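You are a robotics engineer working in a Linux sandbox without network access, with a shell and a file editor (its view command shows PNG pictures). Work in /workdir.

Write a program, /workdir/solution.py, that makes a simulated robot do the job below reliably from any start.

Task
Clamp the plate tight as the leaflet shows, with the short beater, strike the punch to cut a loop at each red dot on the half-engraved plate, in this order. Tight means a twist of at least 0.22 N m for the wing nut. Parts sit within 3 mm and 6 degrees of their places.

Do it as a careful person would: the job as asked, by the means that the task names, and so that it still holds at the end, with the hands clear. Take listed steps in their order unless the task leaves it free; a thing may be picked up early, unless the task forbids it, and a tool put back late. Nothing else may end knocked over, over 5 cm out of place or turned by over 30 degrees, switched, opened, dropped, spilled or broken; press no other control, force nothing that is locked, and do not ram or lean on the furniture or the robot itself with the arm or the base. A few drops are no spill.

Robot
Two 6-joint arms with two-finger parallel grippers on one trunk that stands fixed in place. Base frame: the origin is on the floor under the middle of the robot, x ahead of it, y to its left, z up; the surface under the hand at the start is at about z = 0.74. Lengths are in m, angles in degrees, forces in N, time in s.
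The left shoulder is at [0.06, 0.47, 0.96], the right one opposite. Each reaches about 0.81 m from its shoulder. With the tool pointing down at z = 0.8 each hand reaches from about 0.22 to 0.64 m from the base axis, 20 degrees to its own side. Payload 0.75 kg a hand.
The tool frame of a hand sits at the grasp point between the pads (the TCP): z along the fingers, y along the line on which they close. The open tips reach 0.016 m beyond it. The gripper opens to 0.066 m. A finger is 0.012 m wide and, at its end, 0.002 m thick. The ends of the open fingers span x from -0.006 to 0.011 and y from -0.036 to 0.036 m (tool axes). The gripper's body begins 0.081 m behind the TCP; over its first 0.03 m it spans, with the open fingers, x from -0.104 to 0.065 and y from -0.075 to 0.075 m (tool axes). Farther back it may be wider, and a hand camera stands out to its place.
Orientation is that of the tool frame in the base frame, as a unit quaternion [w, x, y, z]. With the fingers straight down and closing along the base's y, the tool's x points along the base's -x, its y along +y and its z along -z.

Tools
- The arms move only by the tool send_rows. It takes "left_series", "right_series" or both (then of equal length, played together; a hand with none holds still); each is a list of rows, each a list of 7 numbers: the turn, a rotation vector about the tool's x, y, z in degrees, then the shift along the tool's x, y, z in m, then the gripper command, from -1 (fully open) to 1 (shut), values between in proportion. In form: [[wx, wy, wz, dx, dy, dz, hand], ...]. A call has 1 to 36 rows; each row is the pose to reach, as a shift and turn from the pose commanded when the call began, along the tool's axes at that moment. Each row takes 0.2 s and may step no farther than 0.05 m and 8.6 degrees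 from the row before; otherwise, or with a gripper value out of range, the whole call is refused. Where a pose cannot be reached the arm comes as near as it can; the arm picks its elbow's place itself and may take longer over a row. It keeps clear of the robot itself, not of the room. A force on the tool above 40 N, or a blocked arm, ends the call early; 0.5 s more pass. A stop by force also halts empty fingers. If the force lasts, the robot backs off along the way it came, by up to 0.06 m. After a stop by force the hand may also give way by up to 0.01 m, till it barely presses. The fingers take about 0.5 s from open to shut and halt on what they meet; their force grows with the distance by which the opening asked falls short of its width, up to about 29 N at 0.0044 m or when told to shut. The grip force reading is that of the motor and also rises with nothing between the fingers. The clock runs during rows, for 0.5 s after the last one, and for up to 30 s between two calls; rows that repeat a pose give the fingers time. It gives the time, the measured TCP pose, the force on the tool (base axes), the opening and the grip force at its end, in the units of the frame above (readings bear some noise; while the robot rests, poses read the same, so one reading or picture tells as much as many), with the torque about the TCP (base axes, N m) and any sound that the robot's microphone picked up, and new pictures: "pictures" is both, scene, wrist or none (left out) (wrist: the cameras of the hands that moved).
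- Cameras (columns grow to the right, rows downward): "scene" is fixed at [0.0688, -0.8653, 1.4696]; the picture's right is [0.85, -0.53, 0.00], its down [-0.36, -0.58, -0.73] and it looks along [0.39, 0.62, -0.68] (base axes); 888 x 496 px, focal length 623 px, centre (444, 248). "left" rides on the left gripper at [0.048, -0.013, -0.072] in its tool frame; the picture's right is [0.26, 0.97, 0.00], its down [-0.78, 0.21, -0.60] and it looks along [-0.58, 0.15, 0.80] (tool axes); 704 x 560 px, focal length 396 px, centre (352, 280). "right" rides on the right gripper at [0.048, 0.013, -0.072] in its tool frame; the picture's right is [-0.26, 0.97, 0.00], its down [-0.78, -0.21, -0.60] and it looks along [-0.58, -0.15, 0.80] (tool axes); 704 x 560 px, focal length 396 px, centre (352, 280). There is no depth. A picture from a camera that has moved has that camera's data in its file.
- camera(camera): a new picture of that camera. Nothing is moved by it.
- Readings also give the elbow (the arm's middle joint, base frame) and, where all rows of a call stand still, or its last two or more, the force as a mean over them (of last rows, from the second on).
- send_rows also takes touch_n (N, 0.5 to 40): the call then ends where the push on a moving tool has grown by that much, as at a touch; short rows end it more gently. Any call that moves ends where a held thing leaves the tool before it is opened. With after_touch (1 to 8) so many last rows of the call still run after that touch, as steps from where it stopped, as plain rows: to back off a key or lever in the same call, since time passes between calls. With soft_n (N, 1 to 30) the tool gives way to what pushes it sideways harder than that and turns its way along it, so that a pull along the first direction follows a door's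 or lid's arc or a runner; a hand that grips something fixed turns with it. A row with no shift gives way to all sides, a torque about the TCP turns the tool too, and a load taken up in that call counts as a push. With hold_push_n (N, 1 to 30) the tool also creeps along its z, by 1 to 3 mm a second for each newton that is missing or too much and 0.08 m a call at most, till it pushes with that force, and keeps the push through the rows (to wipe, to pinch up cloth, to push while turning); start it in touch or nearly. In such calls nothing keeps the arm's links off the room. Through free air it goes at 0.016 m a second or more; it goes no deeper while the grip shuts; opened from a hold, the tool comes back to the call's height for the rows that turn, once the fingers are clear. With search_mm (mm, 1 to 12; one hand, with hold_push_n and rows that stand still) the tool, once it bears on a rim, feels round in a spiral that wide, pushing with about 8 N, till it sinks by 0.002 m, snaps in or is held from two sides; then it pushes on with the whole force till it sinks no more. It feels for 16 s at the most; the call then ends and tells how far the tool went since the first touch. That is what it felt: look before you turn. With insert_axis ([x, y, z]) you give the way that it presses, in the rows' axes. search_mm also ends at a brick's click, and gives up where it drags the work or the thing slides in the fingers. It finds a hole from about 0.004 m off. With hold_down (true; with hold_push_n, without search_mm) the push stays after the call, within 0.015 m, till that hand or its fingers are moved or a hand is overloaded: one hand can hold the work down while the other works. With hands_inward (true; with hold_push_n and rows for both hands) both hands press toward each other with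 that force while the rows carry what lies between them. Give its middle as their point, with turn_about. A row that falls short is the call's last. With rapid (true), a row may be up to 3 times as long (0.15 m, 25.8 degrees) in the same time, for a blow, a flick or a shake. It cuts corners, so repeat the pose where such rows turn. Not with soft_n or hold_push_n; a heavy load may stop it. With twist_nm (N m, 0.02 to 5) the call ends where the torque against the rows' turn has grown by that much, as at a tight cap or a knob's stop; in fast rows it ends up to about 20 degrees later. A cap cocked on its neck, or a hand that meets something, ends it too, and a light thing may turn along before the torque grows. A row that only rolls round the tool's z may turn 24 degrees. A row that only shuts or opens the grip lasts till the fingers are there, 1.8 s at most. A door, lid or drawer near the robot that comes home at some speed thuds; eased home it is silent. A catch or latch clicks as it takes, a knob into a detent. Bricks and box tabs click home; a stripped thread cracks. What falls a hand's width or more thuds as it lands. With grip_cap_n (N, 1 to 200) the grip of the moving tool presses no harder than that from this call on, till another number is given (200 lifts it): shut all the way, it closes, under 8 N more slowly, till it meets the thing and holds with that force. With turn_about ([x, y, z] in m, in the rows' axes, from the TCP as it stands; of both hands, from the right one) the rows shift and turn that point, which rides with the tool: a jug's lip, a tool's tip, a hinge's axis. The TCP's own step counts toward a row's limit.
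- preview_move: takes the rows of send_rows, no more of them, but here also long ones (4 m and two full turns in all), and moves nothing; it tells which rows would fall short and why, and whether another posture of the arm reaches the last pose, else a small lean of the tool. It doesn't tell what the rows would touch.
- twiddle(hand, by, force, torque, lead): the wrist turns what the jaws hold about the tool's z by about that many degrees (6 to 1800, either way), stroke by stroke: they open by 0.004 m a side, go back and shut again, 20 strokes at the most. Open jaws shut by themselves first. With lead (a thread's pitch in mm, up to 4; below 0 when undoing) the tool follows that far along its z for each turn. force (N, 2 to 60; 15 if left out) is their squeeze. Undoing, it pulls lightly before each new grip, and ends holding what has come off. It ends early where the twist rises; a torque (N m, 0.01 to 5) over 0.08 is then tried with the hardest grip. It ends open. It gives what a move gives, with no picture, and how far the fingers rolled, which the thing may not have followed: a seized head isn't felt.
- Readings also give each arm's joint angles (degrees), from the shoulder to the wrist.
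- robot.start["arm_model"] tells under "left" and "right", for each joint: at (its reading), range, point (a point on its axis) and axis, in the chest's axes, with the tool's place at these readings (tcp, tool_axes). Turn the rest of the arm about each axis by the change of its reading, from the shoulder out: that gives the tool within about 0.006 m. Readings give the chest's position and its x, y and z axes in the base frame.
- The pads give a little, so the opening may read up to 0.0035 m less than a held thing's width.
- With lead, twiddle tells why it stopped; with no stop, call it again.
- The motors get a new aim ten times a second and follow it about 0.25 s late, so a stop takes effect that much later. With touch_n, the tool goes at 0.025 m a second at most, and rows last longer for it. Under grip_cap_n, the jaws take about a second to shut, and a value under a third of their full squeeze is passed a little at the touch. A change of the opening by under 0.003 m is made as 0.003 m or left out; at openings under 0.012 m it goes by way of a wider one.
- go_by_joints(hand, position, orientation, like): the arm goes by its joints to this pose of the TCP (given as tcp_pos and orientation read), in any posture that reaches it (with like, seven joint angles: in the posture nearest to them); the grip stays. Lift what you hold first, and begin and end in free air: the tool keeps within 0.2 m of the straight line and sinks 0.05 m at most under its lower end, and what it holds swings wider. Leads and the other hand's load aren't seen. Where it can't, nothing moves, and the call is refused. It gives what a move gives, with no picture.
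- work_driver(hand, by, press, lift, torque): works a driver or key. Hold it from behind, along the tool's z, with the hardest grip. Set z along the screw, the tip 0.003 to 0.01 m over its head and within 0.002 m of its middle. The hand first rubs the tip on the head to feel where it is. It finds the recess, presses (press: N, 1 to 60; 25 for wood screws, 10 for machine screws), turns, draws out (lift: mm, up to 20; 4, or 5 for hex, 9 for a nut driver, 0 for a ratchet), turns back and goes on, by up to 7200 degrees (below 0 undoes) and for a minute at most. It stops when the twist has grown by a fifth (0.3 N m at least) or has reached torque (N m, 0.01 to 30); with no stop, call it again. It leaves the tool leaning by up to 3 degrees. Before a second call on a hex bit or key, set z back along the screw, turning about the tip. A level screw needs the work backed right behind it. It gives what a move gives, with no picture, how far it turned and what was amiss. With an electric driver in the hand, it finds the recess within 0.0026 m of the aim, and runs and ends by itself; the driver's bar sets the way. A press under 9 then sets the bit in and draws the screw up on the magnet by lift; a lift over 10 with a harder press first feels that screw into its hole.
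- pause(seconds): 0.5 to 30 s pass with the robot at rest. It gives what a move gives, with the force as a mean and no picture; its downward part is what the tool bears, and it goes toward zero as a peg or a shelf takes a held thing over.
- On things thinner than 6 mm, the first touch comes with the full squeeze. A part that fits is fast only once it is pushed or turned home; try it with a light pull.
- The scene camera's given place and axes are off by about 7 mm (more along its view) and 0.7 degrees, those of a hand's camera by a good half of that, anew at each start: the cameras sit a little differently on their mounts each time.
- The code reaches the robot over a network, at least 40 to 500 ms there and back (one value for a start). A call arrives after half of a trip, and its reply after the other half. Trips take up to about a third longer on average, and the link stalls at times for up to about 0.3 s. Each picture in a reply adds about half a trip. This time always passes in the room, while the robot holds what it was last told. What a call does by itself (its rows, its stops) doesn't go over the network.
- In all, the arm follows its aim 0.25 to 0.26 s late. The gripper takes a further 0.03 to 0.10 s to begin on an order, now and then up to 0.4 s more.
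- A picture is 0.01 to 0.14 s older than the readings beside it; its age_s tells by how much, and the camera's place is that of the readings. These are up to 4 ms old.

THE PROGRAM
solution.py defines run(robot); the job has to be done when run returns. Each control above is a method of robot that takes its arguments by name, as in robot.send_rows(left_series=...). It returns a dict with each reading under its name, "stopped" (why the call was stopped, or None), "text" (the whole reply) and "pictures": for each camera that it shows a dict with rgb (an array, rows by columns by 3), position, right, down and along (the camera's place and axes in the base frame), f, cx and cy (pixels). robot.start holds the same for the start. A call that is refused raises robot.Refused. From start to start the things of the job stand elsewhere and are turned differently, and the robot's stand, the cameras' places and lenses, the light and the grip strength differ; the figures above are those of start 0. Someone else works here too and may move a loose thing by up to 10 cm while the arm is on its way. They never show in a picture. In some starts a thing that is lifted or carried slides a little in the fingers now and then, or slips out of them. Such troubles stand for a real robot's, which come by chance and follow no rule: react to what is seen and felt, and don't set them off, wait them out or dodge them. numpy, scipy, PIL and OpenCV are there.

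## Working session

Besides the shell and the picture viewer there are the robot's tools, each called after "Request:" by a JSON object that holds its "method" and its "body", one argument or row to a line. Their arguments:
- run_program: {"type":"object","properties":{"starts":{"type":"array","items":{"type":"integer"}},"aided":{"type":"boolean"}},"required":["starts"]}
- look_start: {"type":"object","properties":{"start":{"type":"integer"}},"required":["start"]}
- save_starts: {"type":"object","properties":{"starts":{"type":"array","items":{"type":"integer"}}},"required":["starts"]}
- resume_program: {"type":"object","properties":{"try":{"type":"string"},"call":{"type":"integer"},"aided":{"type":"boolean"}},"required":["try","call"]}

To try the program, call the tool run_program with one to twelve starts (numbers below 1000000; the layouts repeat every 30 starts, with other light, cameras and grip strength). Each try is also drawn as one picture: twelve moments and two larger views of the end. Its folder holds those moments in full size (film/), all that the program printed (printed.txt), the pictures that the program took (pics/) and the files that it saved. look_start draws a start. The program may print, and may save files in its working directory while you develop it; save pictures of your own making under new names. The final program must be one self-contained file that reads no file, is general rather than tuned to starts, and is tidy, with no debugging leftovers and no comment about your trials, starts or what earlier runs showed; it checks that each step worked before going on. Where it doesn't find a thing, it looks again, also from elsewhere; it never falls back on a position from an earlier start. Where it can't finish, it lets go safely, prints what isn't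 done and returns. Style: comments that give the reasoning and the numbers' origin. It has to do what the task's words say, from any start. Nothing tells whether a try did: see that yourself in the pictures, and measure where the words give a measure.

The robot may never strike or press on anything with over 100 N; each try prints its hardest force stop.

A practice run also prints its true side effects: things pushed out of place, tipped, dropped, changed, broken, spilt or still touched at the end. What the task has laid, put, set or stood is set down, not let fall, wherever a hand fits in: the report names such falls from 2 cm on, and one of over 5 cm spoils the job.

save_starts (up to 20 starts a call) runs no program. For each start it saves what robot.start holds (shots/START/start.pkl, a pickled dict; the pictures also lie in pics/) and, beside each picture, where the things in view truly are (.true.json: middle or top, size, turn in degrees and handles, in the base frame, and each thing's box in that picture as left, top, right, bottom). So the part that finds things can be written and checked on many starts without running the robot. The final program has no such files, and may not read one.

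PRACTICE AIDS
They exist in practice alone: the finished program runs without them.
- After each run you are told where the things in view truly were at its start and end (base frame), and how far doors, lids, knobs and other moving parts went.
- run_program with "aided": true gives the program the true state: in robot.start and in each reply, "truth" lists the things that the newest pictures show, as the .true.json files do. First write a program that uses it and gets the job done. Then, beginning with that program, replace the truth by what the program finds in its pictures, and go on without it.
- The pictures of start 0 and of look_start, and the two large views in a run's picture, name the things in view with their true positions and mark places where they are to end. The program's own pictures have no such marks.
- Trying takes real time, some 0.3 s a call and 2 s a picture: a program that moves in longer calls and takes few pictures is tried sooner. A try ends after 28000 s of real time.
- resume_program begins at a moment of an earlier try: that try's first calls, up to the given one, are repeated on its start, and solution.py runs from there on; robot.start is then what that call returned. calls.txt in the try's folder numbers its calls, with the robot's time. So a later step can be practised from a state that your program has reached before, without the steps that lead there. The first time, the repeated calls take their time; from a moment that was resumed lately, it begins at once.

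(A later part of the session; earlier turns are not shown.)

```bash
cd /workdir; cat src/30_vision.py src/40_arm.py
```

```text
# ----------------------------------------------------------------------------------------------
# Fitting shapes to pictures
# ----------------------------------------------------------------------------------------------

def features(colours):
    """Lightness, redness and yellowness as log ratios, so that the light's strength drops out."""
    c = np.log(colours + 10)
    return np.stack([c.mean(-1), c[..., 0] - c[..., 1], c[..., 1] - c[..., 2]], -1)


def sample(image, uv):
    """The image at pixel positions of any array shape."""
    flat = uv.reshape(-1, 2).astype(np.float32)
    rows = np.resize(flat, (len(flat) // 1000 + 1, 1000, 2))
    values = cv2.remap(image, rows[..., 0], rows[..., 1], cv2.INTER_LINEAR, borderMode=cv2.BORDER_REPLICATE)
    return values.reshape(rows.shape[0] * 1000, -1)[:len(flat)].reshape(uv.shape[:-1] + image.shape[2:])


class View:
    """A picture from a hand camera, with the arm's state when it was taken."""

    def __init__(self, arm, picture):
        self.arm, self.motors, self.opening = arm, arm.motors.copy(), arm.opening
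        self.image = cv2.GaussianBlur(picture["rgb"].astype(np.float32), (0, 0), 0.6)
        light = features(self.image)[..., 0]
        self.grain = np.median(abs(light - cv2.GaussianBlur(light, (0, 0), 2))[light > np.median(light)])
        self.f = picture["f"]
        self.centre = np.array([picture["cx"], picture["cy"]]) - 0.5     # pixels count from their middles
        self.locate()

    def locate(self):
        """Takes the camera's place from the arm's latest calibration."""
        self.tool = fk(self.arm.side, self.motors + self.arm.offsets)
        self.camera = self.tool @ self.arm.mount

    def project(self, points):
        v = (points - pos(self.camera)) @ self.camera[:3, :3]
        return v[..., :2] / np.maximum(v[..., 2:], 0.005) * self.f + self.centre

    def inside(self, uv, border=0.0):
        size = np.array(self.image.shape[1::-1])
        return ((uv > border) & (uv < size - 1 - border)).all(-1)

    def on_plane(self, uv, z):
        """Where the rays through these pixels meet the level plane at height z."""
        d = (np.asarray(uv, float) - self.centre) / self.f
        rays = np.concatenate([d, np.ones(d.shape[:-1] + (1,))], -1) @ self.camera[:3, :3].T
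        return pos(self.camera) + rays * ((z - pos(self.camera)[2]) / np.minimum(rays[..., 2:], -1e-3))

    def fingers(self):
        return [(SLIM_FINGER, self.tool @ T) for T in both_fingers(self.opening)]

    def hidden(self, points, others=(), margin=1.5 * MM):
        """Which points lie behind the camera's own fingers or behind other (solid, pose) pairs."""
        hidden = np.zeros(len(points), bool)
        for solid, T in self.fingers() + list(others):
            back = inv(T)
            hidden |= solid.hides(apply(back, pos(self.camera)[None])[0], apply(back, points), margin)
        return hidden

    def runs_across(self, uv, normals):
        """Whether the picture changes along the normals there, and not so much sideways."""
        spots = uv[:, None] + np.array([[-1], [0], [1]]) * normals[:, None]
        changes = [(features(sample(self.image, spots + way[:, None]))
                    - features(sample(self.image, spots - way[:, None]))) ** 2
                   for way in (1.5 * normals, 1.5 * normals[:, ::-1] * [1, -1])]
        return changes[0].sum((1, 2)) > 3 * changes[1].sum((1, 2))

    def find_edges(self, uv, normals, contrasts, reach):
        """Along each normal, the offset in pixels of the best edge within reach, and its strength."""
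        t = np.arange(-reach - 2.5, reach + 2.51, 0.5)
        line = uv[:, None] + t[:, None] * normals[:, None]
        along = (normals[:, ::-1] * [1, -1])[:, None]
        profile = sum(sample(self.image, line + s * along) for s in (-1, 0, 1)) / 3
        F = features(profile)
        step = (F[:, 1:-9] + F[:, 3:-7] - F[:, 7:-3] - F[:, 9:-1]) / 2
        # Where no contrast is known any step counts, less the gentle slope of a shadow round it.
        slope = (F[:, :-10] + F[:, 1:-9] - F[:, 3:-7] - F[:, 2:-8]
                 + F[:, 7:-3] + F[:, 8:-2] - F[:, 9:-1] - F[:, 10:]) / 2
        strength = np.where(contrasts.any(1)[:, None], (step * contrasts[:, None]).sum(-1),
                            np.linalg.norm((step - 0.5 * slope) * [1.5, 1.5, 1], axis=-1))
        t = t[5:-5]
        best = np.argmax(strength * (1 - 0.4 * (t / reach) ** 2), 1)
        k = np.arange(len(best))
        # The logarithm would pull an edge to its dark side, so the plain colours place it.
        window = profile[k[:, None], best[:, None] + np.arange(1, 10)]
        fall = np.einsum("nkc,nc->nk", window[:, :-1] - window[:, 1:], window[:, 0] - window[:, -1])
        fall = np.maximum(fall, 0) ** 2
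        fine = fall @ (np.arange(8) - 3.5) * 0.5 / (fall.sum(1) + 1e-9)
        return t[best] + fine, strength[k, best]


def outline(view, shape, T, spacing=4.0):
    """Points on a shape's edges as a view sees it: in its own frame, with normals and contrasts."""
    eye = apply(inv(T), pos(view.camera)[None])[0]
    found = []
    for solid in shape.outlined:
        uv = view.project(apply(T, solid.corners))
        a = cv2.convexHull(uv.astype(np.float32), returnPoints=False)[:, 0]
        b = np.roll(a, -1)
        length = np.linalg.norm(uv[b] - uv[a], axis=1)
        ends = np.cumsum(length)
        s = np.arange(0, ends[-1], max(spacing, ends[-1] / 150))
        k = np.searchsorted(ends, s, side="right")
        part = (1 - (ends[k] - s) / length[k])[:, None]
        points = solid.corners[a[k]] * (1 - part) + solid.corners[b[k]] * part
        normals = unit((uv[b] - uv[a])[k][:, ::-1] * [1, -1])
        normals *= np.sign(((uv[a[k]] - uv.mean(0)) * normals).sum(1))[:, None]
        keep = np.ones(len(points), bool)
        for other in shape.solids:
            if other is not solid:
                # Outlines of one material merge, so there the solid behind counts too.
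                merge = other.contrast == solid.contrast
                keep &= ~other.hides(eye, eye + (points - eye) * (2 if merge else 0.99), 0.2 * MM)
        found.append((points[keep], normals[keep], solid.contrast))
    for rim in shape.rims:
        if (eye - rim.centre)[2] * rim.facing <= 0:
            continue
        pixels = 2 * np.pi * rim.radius * view.f / np.linalg.norm(eye - rim.centre)
        out = circle(1, 0, n=int(np.clip(pixels / spacing, 12, 200)))
        points = rim.centre + rim.radius * out
        toward = (unit(eye - points) * out).sum(1)
        keep = {"near": toward > 0.03, "far": toward < -0.03, "all": toward > -2}[rim.half]
        for solid in shape.solids:
            if solid.depth(rim.centre) > MM or rim.radius > 0.1:
                keep &= ~solid.hides(eye, eye + (points - eye) * 0.98, 0.2 * MM)
        uv = view.project(apply(T, points))
        normals = unit((np.roll(uv, 1, 0) - np.roll(uv, -1, 0))[:, ::-1] * [1, -1])
        normals *= np.sign(((view.project(apply(T, points + 1e-4 * out)) - uv) * normals).sum(1))[:, None]
        found.append((points[keep], normals[keep], rim.contrast))
    return (np.concatenate([p for p, _, _ in found]), np.concatenate([n for _, n, _ in found]),
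            np.concatenate([np.tile(c or (0, 0, 0), (len(p), 1)) for p, _, c in found]))


class Fit:
    """A fitted pose; `match` is the share of the `count` expected edge points that were found."""

    def __init__(self, pose, match, count, information):
        self.pose, self.match, self.count, self.information = pose, match, count, information


def freedom(shifts, turns, axes=np.eye(4)):
    """How far a fit may stray from its guess (mm, degrees, along some axes), as an information matrix."""
    A = np.kron(np.eye(2), axes[:3, :3])
    return A @ np.diag(np.r_[np.array(shifts) * MM, np.radians(turns)] ** -2.0) @ A.T


def fit_shape(views, shape, guess, prior, reaches=(12, 8, 5, 3, 3), others=(), start=None):
    """Moves a shape from a guessed pose till its outline lies on the edges in the views."""
    T = (guess if start is None else start).copy()
    match, count, H = 0.0, 0, prior
    for reach in reaches:
        pairs, count = [], 0
        for view in views:
            points, normals, contrasts = outline(view, shape, T)
            uv = view.project(apply(T, points))
            seen = view.inside(uv, 4)
            seen[seen] = ~view.hidden(apply(T, points[seen]), others)
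            if seen.sum() >= 4:
                offsets, strength = view.find_edges(uv[seen], normals[seen], contrasts[seen], reach)
                # Bare steel on the grey table gives the faintest edges; grain stays under this.
                edge = strength > np.where(contrasts[seen].any(1), 0.12, np.clip(14 * view.grain, 0.06, 0.12))
                target = uv[seen] + offsets[:, None] * normals[seen]
                edge &= contrasts[seen].any(1) | view.runs_across(target, normals[seen])
                pairs.append((view, points[seen][edge], normals[seen][edge], target[edge]))
                count += seen.sum()
        if not pairs:
            return Fit(T, 0.0, 0, prior)
        for _ in range(4):
            residual, slopes = [], []
            for view, points, normals, target in pairs:
                P = apply(T, points)
                v = (P - pos(view.camera)) @ view.camera[:3, :3]
                g = np.c_[normals, -(normals * v[:, :2]).sum(1) / v[:, 2]] * (view.f / v[:, 2:])
                g = g @ view.camera[:3, :3].T
                residual.append(((view.project(P) - target) * normals).sum(1))
                slopes.append(np.c_[g, np.cross(P - pos(T), g)])
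            residual, slopes = np.concatenate(residual), np.concatenate(slopes)
            # Neighbouring points share their errors, so they count with three times their scatter.
            scatter = max(0.5, reach / 5)
            weight = 1 / (1 + (residual / scatter) ** 2) / (3 * scatter) ** 2
            H = slopes.T * weight @ slopes + prior
            strayed = np.r_[pos(T) - pos(guess), untwist(T @ inv(guess))[3:]]
            step = -np.linalg.solve(H, slopes.T * weight @ residual + prior @ strayed)
            T = about(pos(T), twist(step)) @ T
        match = (abs(residual) < shape.blur).sum() / count
    return Fit(T, match, count, H)


class Chart:
    """A level plane as a grid, onto which views are laid so that searches are in metres."""

    def __init__(self, low, high, z, cell):
        x, y = (np.arange(a, b, cell) for a, b in zip(low, high))
        self.points = np.stack(np.broadcast_arrays(x[:, None], y[None], z), -1)
        self.cell = cell

    def lay(self, view, others=()):
        """The view's features on the grid, and where the grid is in sight."""
        uv = view.project(self.points)
        clear = np.ones(view.image.shape[:2], np.float32)
        for k, (solid, T) in enumerate(view.fingers() + list(others)):
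            corners = apply(T, solid.corners)
            if ((corners - pos(view.camera)) @ view.camera[:3, 2]).min() > 0 or k < 2:
                hull = cv2.convexHull(np.clip(view.project(corners), -3000, 3000).astype(np.int32))
                cv2.fillConvexPoly(clear, hull, 0)
                cv2.polylines(clear, [hull], True, 0, 13 if k < 2 else 5)
        return features(sample(view.image, uv)), (sample(clear, uv) > 0.99) & view.inside(uv, 2)

    def band(self, values, seen, inner, outer):
        """Mean of the values seen between two radii (mm) round each cell, and the share seen."""
        n = int(outer * MM / self.cell) + 1
        r = np.hypot(*np.mgrid[-n:n + 1, -n:n + 1]) * self.cell / MM
        kernel = ((r >= inner) & (r <= outer)).astype(np.float32)
        total, share = (cv2.filter2D(a.astype(np.float32), -1, kernel / kernel.sum(),
                                     borderType=cv2.BORDER_CONSTANT) for a in (values * seen, seen))
        return total / np.maximum(share, 0.05), share

    def peak(self, score):
        return self.points[np.unravel_index(np.argmax(score), score.shape)]


# ----------------------------------------------------------------------------------------------
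# Moving an arm. Plans are in true joint angles; the motors read these less the calibrated
# offsets, and are commanded that much further as their friction will hold them back.
# ----------------------------------------------------------------------------------------------

def quaternion_pose(p, q):
    T = shift(p)
    T[:3, :3] = Rotation.from_quat([*q[1:], q[0]]).as_matrix()
    return T


class Arm:
    def __init__(self, robot, side):
        self.robot, self.side = robot, side
        self.offsets = np.zeros(6)
        self.hold, self.load = None, 0.0        # what is in the hand, and its mass in kg
        self.grip = -1.0
        self.busy = False                       # holds something while the other arm works
        self.learned = np.zeros((2, 6))         # lag beyond the model, going up and going down
        self.read(robot.start)
        picture = robot.start["pictures"][side]
        camera = shift(picture["position"])
        axes = np.array([picture[k] for k in ("right", "down", "along")]).T
        camera[:3, :3] = Rotation.from_matrix(axes).as_matrix()
        self.nominal_mount = inv(self.reported) @ camera
        self.mount = self.nominal_mount.copy()
        self.rebase(self.reported, self.motors)

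    def rebase(self, command, command_q):
        self.command, self.command_q = command, command_q.copy()
        self.aim = command_q + self.offsets     # the posture that the command is meant to give
        self.way = np.zeros(6)                  # the way each joint last went

    # -- readings --

    def read(self, reply):
        self.reply, s = reply, self.side
        self.reported = quaternion_pose(reply[s + "_tcp_pos"], reply[s + "_orientation"])
        self.opening, self.force = reply[s + "_gripper_width"], np.array(reply[s + "_ft_force"])
        self.twist = self.reported[:3, 2] @ reply[s + "_ft_torque"]     # N m about the fingers' axis
        # The angles are rounded to 0.1 degrees, which is 1 mm at the tool; the pose refines them.
        q = np.delete(reply[s + "_joint angles"], 2) * JOINT_SIGN[s]
        T = fk(s, q)
        miss = np.r_[pos(self.reported) - pos(T), untwist(self.reported @ inv(T))[3:]]
        weight = 1 / np.array([1e-4] * 3 + [1e-3] * 3)
        J = jacobian(s, q) * weight[:, None]
        self.motors = q + np.linalg.solve(J.T @ J + np.eye(6) / 0.05 ** 2, J.T @ (miss * weight))

    @property
    def q(self):
        return self.motors + self.offsets

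    @property
    def tool(self):
        return fk(self.side, self.q)

    def look(self):
        """A picture with the arm at rest."""
        self.view = View(self, self.send([self.command], pictures="wrist")["pictures"][self.side])
        return self.view

    # -- commands --

    def sync(self, q):
        """Goes to a posture by an absolute command; rows are relative, so this anchors them."""
        T = fk(self.side, q - self.offsets)
        x, y, z, w = Rotation.from_matrix(T[:3, :3]).as_quat().tolist()
        like = np.insert(q * JOINT_SIGN[self.side], 2, 0).tolist()
        self.read(self.robot.go_by_joints(hand=self.side, position=pos(T).tolist(),
                                          orientation=[w, x, y, z], like=like))
        self.rebase(T, q - self.offsets)

    def send(self, poses, **options):
        """Commands these poses, one a row, in as many calls as it takes."""
        for first in range(0, len(poses), 36):
            batch = poses[first:first + 36]
            steps = untwist(inv(self.command) @ np.array(batch))
            rows = np.c_[np.degrees(steps[:, 3:]), steps[:, :3], np.full(len(batch), self.grip)]
            self.read(self.robot.send_rows(**{self.side + "_series": rows.tolist()}, **options))
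            if self.reply["stopped"]:
                # After a stop the robot takes the measured pose as its command.
                self.rebase(self.reported, self.motors)
                trouble = Lost if "left the tool" in self.reply["stopped"] else Stopped
                raise trouble(self.reply["stopped"])
            self.command = batch[-1]
        return self.reply

    def lag(self, q, way):
        """Degrees by which each motor comes to rest off its command, going one way or the other.

        Measured in slow moves through free air; it grows with the torque that a joint bears.
        """
        g = gravity_torque(self.side, q, self.load)
        up = [-0.13, 0.085 * g[1] - 0.4, -0.15, 0.5 * g[3] - 0.15, 0.5 * g[4] - 0.1, -0.1]
        down = [0.15, 0.24 * g[1] + 0.6, 0.15 * g[2], 0.5 * g[3] + 0.15, 0.5 * g[4] + 0.28, 0.1]
        return np.where(way > 0, up + self.learned[0], down + self.learned[1])

    def drive(self, q, path, speed, hold=1, **options):
        """Commands the way from posture q through others, at so many metres a row at the most."""
        command_q, way, poses = self.command_q, self.way, [self.command]
        for goal in path:
            change = goal - q
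            moves = abs(change) > 0.03          # a third of an encoder step
            way = np.where(moves, np.sign(change), way)
            span = np.linalg.norm(pos(fk(self.side, q)) - pos(fk(self.side, goal)))
            rows = int(np.ceil(max(span / speed, abs(change).max() / speed / 400, 1)))
            for k in range(1, rows + 1):
                via = q + change * k / rows
                aim = np.where(moves, via - self.offsets - self.lag(via, way), command_q)
                # A row may step 0.05 m and 8.6 degrees, or 24 if it only rolls; a rapid one thrice that.
                span, most = untwist(inv(poses[-1]) @ fk(self.side, aim)), 8.2 if moves[:5].any() else 23
                share = max(np.linalg.norm(span[:3]) / 0.047, np.degrees(np.linalg.norm(span[3:])) / most)
                n = int(share / (3 if options.get("rapid") else 1)) + 1
                poses += [fk(self.side, command_q + (aim - command_q) * i / n) for i in range(1, n + 1)]
                command_q = aim
            q = np.where(moves, goal, q)
        self.send(poses[1:] + poses[-1:] * hold, **options)
        self.command_q, self.way, self.aim = command_q, way, q

    def follow(self, path, speed=0.04, **options):
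        """Moves through postures in free air."""
        leg = path[-1] - ([self.q] + list(path))[-2]
        self.drive(self.q, path, speed, **options)
        # Only slow last legs show the friction; fast ones overshoot.
        if speed <= 0.015:
            miss = np.clip(self.q - self.aim, -0.5, 0.5) * (abs(leg) > 0.4) * 0.35
            self.learned = np.clip(self.learned + [miss * (self.way > 0), miss * (self.way < 0)], -0.8, 0.8)

    def ease(self, path, speed=0.004, **options):
        """Slow moves in or near contact. They go on from the last aim and not from the readings,
        so the soft joints give way to what the hand meets."""
        self.drive(self.aim, path, speed, **options)

    def relax(self):
        """Takes the strain off whatever the hand touches: the joints are told to stay where they are."""
        q = self.q
        self.command_q = self.motors - (self.lag(q, np.ones(6)) + self.lag(q, -np.ones(6))) / 2
        self.send([fk(self.side, self.command_q)])
        self.aim, self.way = q, np.zeros(6)

    def stir(self, radius):
        """Draws a small level circle with waist and wrist, while shoulder and elbow keep their push."""
        share = np.array([0.3, 0, 0, 1, 1, 0])
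        steer = share[:, None] * np.linalg.pinv(jacobian(self.side, self.aim)[:2] * share)
        middle = self.aim
        self.ease([middle + steer @ polar(radius, a) for a in range(0, 361, 45)] + [middle], 0.01)

    def dipped(self, q, depth):
        """The posture in which the shoulder alone has taken the tool down by so much."""
        return q + np.array([0, depth / -jacobian(self.side, q)[2, 1], 0, 0, 0, 0])

    def line_up(self, T, height, point=np.zeros(3), tolerance=0.6 * MM):
        """Gets ready to come down onto a pose by the shoulder alone; gives the posture down there.

        The shoulder moves smoothly, but the other joints stick and then jump by half a degree,
        some 2 mm at the tool. So they are set beforehand: the wrist is drawn back and brought up
        again till the shoulder's arc takes `point` (tool frame) through its place.
        """
        hover = self.dipped(posture(self.side, T, self.q, point), -height)
        change = np.where(abs(hover - self.q) > [0.3, 0.15, 0.7, 2, 2, 2], hover - self.q, 0)
        if change.any():
            self.follow([self.q + change], 0.01)
        for attempt in range(8):
            landing = posture(self.side, T, self.q, point, keep=(0, 2, 3, 4, 5))
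            miss = np.linalg.norm(pos((fk(self.side, landing) - T) @ shift(point)))
            change = (posture(self.side, T, self.q, point, keep=(0, 2)) - self.q) * [0, 0, 0, 1, 1, 1]
            if attempt == 7 or (miss < tolerance * (1 + attempt / 6) and abs(change).max() < 1):
                dbg("line_up", attempt, miss * 1e3)
                return landing
            moves = abs(change) > [1, 1, 1, 0.1, 0.1, 0.4]
            self.follow([self.q + (change - 1.1) * moves, self.q + change * moves], 0.008)

    def line(self, start, end, step=0.015, **how):
        """Postures along a straight line between two tool poses, without the first."""
        span = np.r_[pos(end) - pos(start), untwist(end @ inv(start))[3:]]
        n = int(max(np.linalg.norm(span[:3]) / step, np.degrees(np.linalg.norm(span[3:])) / 10)) + 1
        path = [self.q]
        for k in range(1, n + 1):
            path.append(posture(self.side, about(pos(start), twist(span * k / n)) @ start, path[-1], **how))
        return path[1:]

    def rise(self, height, speed=0.012):
        self.follow(self.line(self.tool, shift(height * EZ) @ self.tool, 0.01), speed)

    def open_to(self, opening):
        """Sets the fingers' opening for the moves that follow."""
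        self.grip = float(np.clip(1 - 2 * opening / MAX_OPENING, -1, 1))

    def set_grip(self, opening, **options):
        """Opens or shuts the fingers with the arm at rest."""
        self.open_to(opening)
        self.send([self.command] * 3, **options)
```

```bash
cd /workdir; cat src/50_calib.py src/55_search.py
```

```text
# ----------------------------------------------------------------------------------------------
# Calibration. The block is fixed and its shape is known, so each picture of it tells where the
# camera truly is. Constant joint offsets and a shifted camera mount explain that to 0.3 mm.
# ----------------------------------------------------------------------------------------------

BLOCK_TOP = TABLE + BLOCK_HEIGHT * MM


def spot_block(view, near=None):
    """Finds the block in one view by its brown disc, pale middle ring and brass sockets."""
    low, high = ((0.15, -0.45), (0.85, 0.45)) if near is None else (near[:2] - 0.22, near[:2] + 0.22)
    chart = Chart(low, high, BLOCK_TOP + 4 * MM, 2 * MM)
    F, seen = chart.lay(view)
    ring, ring_seen = chart.band(F[..., 0], seen, 29, 50)
    wood = np.maximum(chart.band(F[..., 0], seen, 0, 22)[0], chart.band(F[..., 0], seen, 57, 75)[0])
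    disc, disc_seen = chart.band(F[..., 1], seen, 60, 145)
    brown = disc - chart.band(F[..., 1], seen, 158, 180)[0]
    score = np.minimum(ring - wood, 0.7) + 2 * brown - (ring_seen < 0.5) - (disc_seen < 0.3)
    if score.max() < 0.4:
        return None
    centre = chart.peak(score) * [1, 1, 0] + BLOCK_TOP * EZ
    yaws = np.arange(-60, 60, 1.5)
    rims = np.concatenate([circle(11, SOCKET_HEIGHT, polar(SOCKET_CIRCLE, a), 16) for a in STATIONS]) * MM
    brass = cv2.GaussianBlur(features(view.image) @ np.array([0.2, -0.5, 1], np.float32), (0, 0), 4)
    yaw = yaws[sample(brass, view.project(apply(shift(centre) @ turn(2, yaws), rims))).mean(1).argmax()]
    guess = shift(centre) @ turn(2, yaw)
    fit = fit_shape([view], BLOCK, guess, freedom([15] * 3, [4] * 3), (18, 14, 10, 6, 4, 3, 3))
    return fit if fit.match > 0.6 and fit.count > 120 else None


def spot_fingers(views):
    """Where the camera sits on the hand, from the open fingers' outline: the mount and its weights.

    The fingers stay put from view to view, so the mean of the views shows them on a plain ground.
    """
    view = copy.copy(views[0])
    view.image, view.camera = np.mean([v.image for v in views], 0), view.arm.nominal_mount
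    edges = np.concatenate([np.linspace(a, b, 16) for a, b in FINGER_EDGES]) * MM
    ways = np.repeat([np.subtract(b, a) for a, b in FINGER_EDGES], 16, 0) * MM / 50
    points, ahead = (np.concatenate([apply(T, edges + sign * k * ways) for T, sign in
                                     zip(both_fingers(view.opening), (1, -1))]) for k in (0, 1))
    normals = unit((view.project(points) - view.project(ahead))[:, ::-1] * [1, -1])
    light = cv2.GaussianBlur(features(view.image)[..., 0], (0, 0), 1.5)
    shifts = np.mgrid[-10:11, -10:11, -12:13].reshape(3, -1).T * MM
    uv = view.project(points + shifts[:, None])
    steps = np.clip(sample(light, uv + 2 * normals) - sample(light, uv - 2 * normals), -0.2, 0.4)
    x = np.r_[shifts[(steps * view.inside(uv)).mean(1).argmax()], 0, 0, 0]
    sizes = np.r_[[4 * MM] * 3, np.radians([0.25] * 3)]
    for reach in (6, 4, 3):
        uv = view.project(apply(twist(x), points))
        offsets, strength = view.find_edges(uv, normals, np.tile(SLIM_FINGER.contrast, (len(uv), 1)), reach)
        found = (strength > 0.15) & view.inside(uv, 5)

        def misses(x):
            gap = ((view.project(apply(twist(x), points)) - uv) * normals).sum(1) - offsets
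            return np.r_[gap[found] / 0.5, x / sizes]

        result = least_squares(misses, x, loss="cauchy", x_scale=sizes)
        x = result.x
    if (abs(result.fun[:-6]) < 1).sum() < 0.6 * len(points):
        return None
    return inv(twist(x)) @ view.camera, np.linalg.cholesky(result.jac.T @ result.jac).T / 2


class Calibration:
    def __init__(self, arms):
        self.arms = arms
        self.sightings = []                     # (side, motors, block as the camera saw it, weights)
        self.mounts = {}                        # side: (mount from the fingers' outline, weights)
        self.block = None
        self.x = np.zeros(4 + 12 * len(arms))

    def add(self, view, fit):
        # The encoders' steps of 0.09 degrees blur each camera pose by about 0.4 mm and 0.08 degrees.
        spread = inv(fit.information) + inv(freedom([0.4] * 3, [0.08] * 3))
        self.sightings.append((view.arm.side, view.motors, inv(view.camera) @ fit.pose,
                               np.linalg.cholesky(inv(spread)).T))
        if self.block is None:
            self.x[:4] = *pos(fit.pose)[:2], BLOCK_TOP, heading(fit.pose[:3, 0])
        self.solve()

    def unpack(self, x):
        arms = {}
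        for k, (side, arm) in enumerate(self.arms.items()):
            own = x[4 + 12 * k:16 + 12 * k]
            arms[side] = own[:6], twist(np.r_[own[6:9] * MM, np.radians(own[9:])]) @ arm.nominal_mount
        return shift(x[:3]) @ turn(2, x[3]), arms

    def solve(self):
        # Expected sizes: offsets of the three big joints, of the wrist, mount shift (mm) and turn.
        sizes = np.tile([0.3] * 3 + [2.5] * 3 + [4] * 3 + [0.25] * 3, len(self.arms))
        groups = {side: [np.array(c) for c in zip(*[s[1:] for s in self.sightings if s[0] == side])]
                  for side in self.arms}

        def misses(x):
            block, arms = self.unpack(x)
            out = [x[4:] / sizes, [(x[2] - BLOCK_TOP) / (0.5 * MM)]]
            out += [weights @ untwist(mount @ inv(arms[side][1])) for side, (mount, weights) in self.mounts.items()]
            for side, group in groups.items():
                if group:
                    motors, seen, weights = group
                    T = fk(side, motors + arms[side][0]) @ arms[side][1] @ seen
                    miss = np.c_[pos(T) - pos(block), untwist(T @ inv(block))[:, 3:]]
                    out.append(np.einsum("nij,nj->ni", weights, miss).ravel())
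            return np.concatenate(out)

        result = least_squares(misses, self.x, loss="soft_l1", f_scale=2, x_scale=np.r_[[MM] * 3, 0.2, sizes])
        self.x, self.misfit = result.x, np.sqrt(np.mean(result.fun ** 2))
        self.block, arms = self.unpack(self.x)
        for side, arm in self.arms.items():
            arm.offsets, arm.mount = arms[side]


def viewpoint(arm, target, distance, yaw, pitch, lean=0.0):
    """Tool pose whose camera has a target above the middle of its picture, clear of the fingers."""
    axes = turn(2, yaw) @ turn(0, lean) @ pointing(0, pitch)
    sight = arm.mount @ shift(distance * unit(np.array([0, -0.15 if arm.grip < -0.5 else -0.38, 1])))
    return shift(target - pos(axes @ sight)) @ axes


# ----------------------------------------------------------------------------------------------
# Finding things. Views are laid onto one level chart; there a coloured thing shows as its
# footprint and a metal one as the circle of its top. Each likely spot is then put to the test
# by fitting the thing's shape to the views.
# ----------------------------------------------------------------------------------------------

def worktop(block):
    """Corners of the table up to the leaflet's back; the block is screwed down on its middle line."""
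    return pos(block)[:2] + np.array([[-0.22, -0.615], [0.38, 0.615]])


def resting(shape, T=np.eye(4)):
    """The turn T, with the shape's middle over the origin and its lowest point at height zero."""
    T = shift(-apply(T, shape.middle[None])[0]) @ T
    return shift(0, 0, -apply(T, shape.corners)[:, 2].min()) @ T


class Look:
    """How a sort of thing is recognised.

    `colour`: its redness and yellowness over the table's, and their spread (none for bare metal);
    `period`: the turn after which it looks the same; `rests`: the ways it lies on a level top.
    """

    def __init__(self, count, shape, colour, period, *rests):
        self.count, self.shape, self.colour, self.period = count, shape, colour, period
        self.rests = [resting(shape, T) for T in rests or [np.eye(4)]]


LOOKS = {
    "stand": Look(1, STAND, (0.15, 0.26, 0.06), 0),
    "ring": Look(1, RING, (0.41, 0.36, 0.08), 0),
    "plate": Look(1, PLATE, None, 360),
    "beater": Look(1, BEATER, (0.26, 0.05, 0.09), 360),
    "strap": Look(3, STRAP, (-0.41, -0.43, 0.16), 180),
    "nut": Look(3, NUT, (0.18, 0.55, 0.16), 360, turn(0, 110), np.eye(4)),
    "anvil": Look(1, ANVIL, None, 0),
    "post": Look(3, POST, None, 0),
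}


def correlate(values, kernel):
    return cv2.filter2D(values.astype(np.float32), -1, kernel.astype(np.float32), borderType=cv2.BORDER_CONSTANT)


def footprint(shape, T, cell):
    """A kernel that is positive under a shape and negative in a strip round it, each part summing to one."""
    n = int((shape.radius + 12 * MM) / cell)
    x, y = np.mgrid[-n:n + 1, -n:n + 1] * cell
    under = sum(solid.roof(T, x, y) for solid in shape.solids) > 0
    if shape.hollow and not shape.hollow[1]:
        under &= np.hypot(x, y) > shape.hollow[0] * MM
    away = cv2.distanceTransform((~under).astype(np.uint8), cv2.DIST_L2, 3) * cell
    strip = (away > 4 * MM) & (away < 12 * MM)
    return under / under.sum() - 0.7 * strip / strip.sum()


def mosaic(chart, views, others, measure):
    """The mean over the views of some measure of their features, with zero where none sees the chart."""
    total, weight = 0, 0.01
    for view in views:
        F, seen = chart.lay(view, others)
        if seen.any():
            total, weight = total + measure(F - view.arm.table_colour) * seen, weight + seen
    return total / weight + np.zeros(chart.points.shape[:2])


def edge_directions(F):
    """Edges as complex numbers of twice their normal's angle, so that either contrast adds up."""
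    F = cv2.GaussianBlur(F, (0, 0), 0.7) * [1, 2, 1.5]
    g = np.gradient(F, axis=0) + 1j * np.gradient(F, axis=1)
    return (g ** 2).sum(-1) / ((abs(g) ** 2).sum(-1) + 0.035 ** 2)


def likely_spots(views, look, rest, area, level, others):
    """Poses where a thing may lie in one way, the likeliest first."""
    height, margin = apply(rest, look.shape.corners)[:, 2].max(), np.array([[-0.02], [0.02]])
    if look.colour:
        chart = Chart(*area + margin, level + 0.7 * height, 2 * MM)
        like = mosaic(chart, views, others,
                      lambda F: np.exp(-0.5 * ((F[..., 1:] - look.colour[:2]) ** 2).sum(-1) / look.colour[2] ** 2))
        yaws = np.arange(0, look.period, 10) if look.period else [0]
        scores = np.array([correlate(like, footprint(look.shape, turn(2, yaw) @ rest, chart.cell)) for yaw in yaws])
    else:
        chart, yaws = Chart(*area + margin, level + height - 0.5 * MM, 1.25 * MM), [0]
        edges = mosaic(chart, views, others, edge_directions)
        n = int(look.shape.radius / chart.cell) + 3
        x, y = np.mgrid[-n:n + 1, -n:n + 1] * chart.cell
        ring = np.exp(-0.5 * ((np.hypot(x, y) - look.shape.corners[:, 0].max()) / MM) ** 2)
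        kernel = ring / ring.sum() * np.exp(2j * np.arctan2(y, x))
        scores = 1.5 * (correlate(edges.real, kernel.real) + correlate(edges.imag, kernel.imag))[None]
    score = scores.max(0) * ((chart.points[..., :2] > area[0]) & (chart.points[..., :2] < area[1])).all(-1)
    while score.max() > 0.12:
        at = np.unravel_index(np.argmax(score), score.shape)
        spot = chart.points[at]
        yield shift(spot[0], spot[1], level) @ turn(2, yaws[scores[:, at[0], at[1]].argmax()]) @ rest, score.max()
        score[np.linalg.norm(chart.points - spot, axis=-1) < min(look.shape.radius, 0.04)] = 0


def clearest(views, shape, T, others, count=3):
    """The few views that show most of a thing."""
    def worth(view):
        points = apply(T, shape.corners[::len(shape.corners) // 24 + 1])
        shown = (view.inside(view.project(points), 4) & ~view.hidden(points, others)).mean()
        return max(shown - 0.3, 0) / np.linalg.norm(pos(view.camera) - points.mean(0))
    worths = np.array([worth(view) for view in views])
    return [views[k] for k in np.argsort(-worths)[:count] if worths[k] > 0]


def dots_heading(views, T):
    """The turn of a plate about its middle that brings its three dots onto the reddest spots."""
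    turns = np.arange(0, 360, 2.0)
    dots = np.array([[*polar(DOT_CIRCLE, a), PLATE_FLOOR] for a in DOT_ANGLES]) * MM
    points = apply(T @ turn(2, turns), dots).reshape(-1, 3)
    score = np.zeros(len(turns))
    for view in views:
        uv = view.project(points)
        red = cv2.dilate(features(view.image)[..., 1] - view.arm.table_colour[1], np.ones((7, 7)))
        score += (np.clip(sample(red, uv) - 0.35, -0.1, 0.3) * (view.inside(uv) & ~view.hidden(points))).reshape(-1, 3).sum(1)
    return turns[np.argmax(np.convolve(np.r_[score[-1], score, score[0]], np.ones(3), "valid"))], score.max()


def examine(views, name, guess, others):
    """The best fit of a thing near a guessed pose."""
    look = LOOKS[name]
    views = clearest(views, look.shape, guess, others)
    if not views:
        return Fit(guess, 0.0, 0, None)
    prior = freedom([8, 8, 1.5], [0.5, 0.5, 15 if look.period else 0.01])
    reach = 7 * MM * views[0].f / np.linalg.norm(pos(views[0].camera) - pos(guess))
    reaches = np.round(np.geomspace(reach, 3, 5))
    middle = apply(guess, look.shape.middle[None])[0]
    if name == "plate":
        guess = fit_shape(views, look.shape, guess, prior, reaches, others).pose
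        heading_, seen = dots_heading(views, guess)
        guess = guess @ turn(2, heading_)
        if seen < 0.3:
            return Fit(guess, 0.0, 0, None)
    elif name in ("nut", "beater"):
        # Their footprints say little about which way round they lie.
        starts = about(middle, turn(2, np.arange(0, 360, 30 if name == "nut" else 180))) @ guess
        guess = max((fit_shape(views[:2], look.shape, T, prior, reaches[::2], others) for T in starts),
                    key=lambda fit: fit.match).pose
    fit = fit_shape(views, look.shape, guess, prior, reaches, others)
    # Far from the block the views disagree by a millimetre or two, so each is judged on its own.
    near = freedom([1.5] * 3, [0.5, 0.5, 2])
    fit.match = np.mean([fit_shape([view], look.shape, fit.pose, near, (5, 3), others).match for view in views])
    return fit


def search(views, name, standing, count, area, level=TABLE):
    """Up to `count` things of one sort that are not among those known to be standing there."""
    look = LOOKS[name]
    others = [(solid, T) for shape, T in standing for solid in shape.solids
              if apply(T, solid.corners)[:, 2].max() > level + 2 * MM]
    found = []
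    for rest in look.rests:
        tried = 0
        for guess, score in likely_spots(views, look, rest, area, level, others):
            middle = apply(guess, look.shape.middle[None])[0]
            core = np.array([middle, [*middle[:2], level + 6 * MM]])
            if any(solid.depth(apply(inv(T), core)).min() < 4 * MM for solid, T in others):
                continue
            found.append(examine(views, name, guess, others))
            found[-1].score = score
            tried += 1
            if tried >= count + (8 if name == "post" else 2):
                break
    best = []
    for fit in sorted(found, key=lambda fit: -fit.match - 0.4 * fit.score):
        middle = pos(fit.pose @ shift(look.shape.middle))
        if fit.match > 0.3 and all(np.linalg.norm(middle - pos(f.pose @ shift(look.shape.middle))) > 0.016 for f in best):
            best.append(fit)
    return best[:count]


def table_colour(views, block):
    """The table's features as one camera shows them; most of what is round the block is table."""
    chart = Chart(*worktop(block), TABLE, 0.01)
    beside = np.linalg.norm(chart.points - pos(block), axis=-1) > BLOCK.radius + 0.02
    return np.median(np.concatenate([F[seen & beside] for F, seen in map(chart.lay, views)]), 0)


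def spot_leaflet(views, block):
    """The leaflet, which leans on a stand behind the block, by its white lower edge."""
    chart = Chart(pos(block)[:2] + (0.1, -0.42), pos(block)[:2] + (0.38, 0.42), TABLE + 4 * MM, 2 * MM)
    white = mosaic(chart, views, [(solid, block) for solid in BLOCK.solids],
                   lambda F: np.clip(F[..., 0] / 0.45, 0, 1) * (abs(F[..., 1] + 0.03) < 0.1) - 0.5)
    cells = np.stack(np.broadcast_arrays(*np.mgrid[-125:126, -125:126], 0), -1) * 2.0
    yaws, scores = np.arange(-24, 24.1, 1.5), []
    for yaw in yaws:
        x, y = np.moveaxis(cells @ turn(2, yaw)[:3, :3], -1, 0)[:2]
        kernel = (abs(x) < 20) * (abs(y) < 240) * np.where((x > 0) & (abs(y) < 210), 1, -1)
        scores.append(correlate(white, kernel / abs(kernel).sum()))
    k = np.argmax(np.max(scores, (1, 2)))
    return shift(*chart.peak(scores[k])[:2], TABLE) @ turn(2, yaws[k]) if scores[k].max() > 0.1 else None
```

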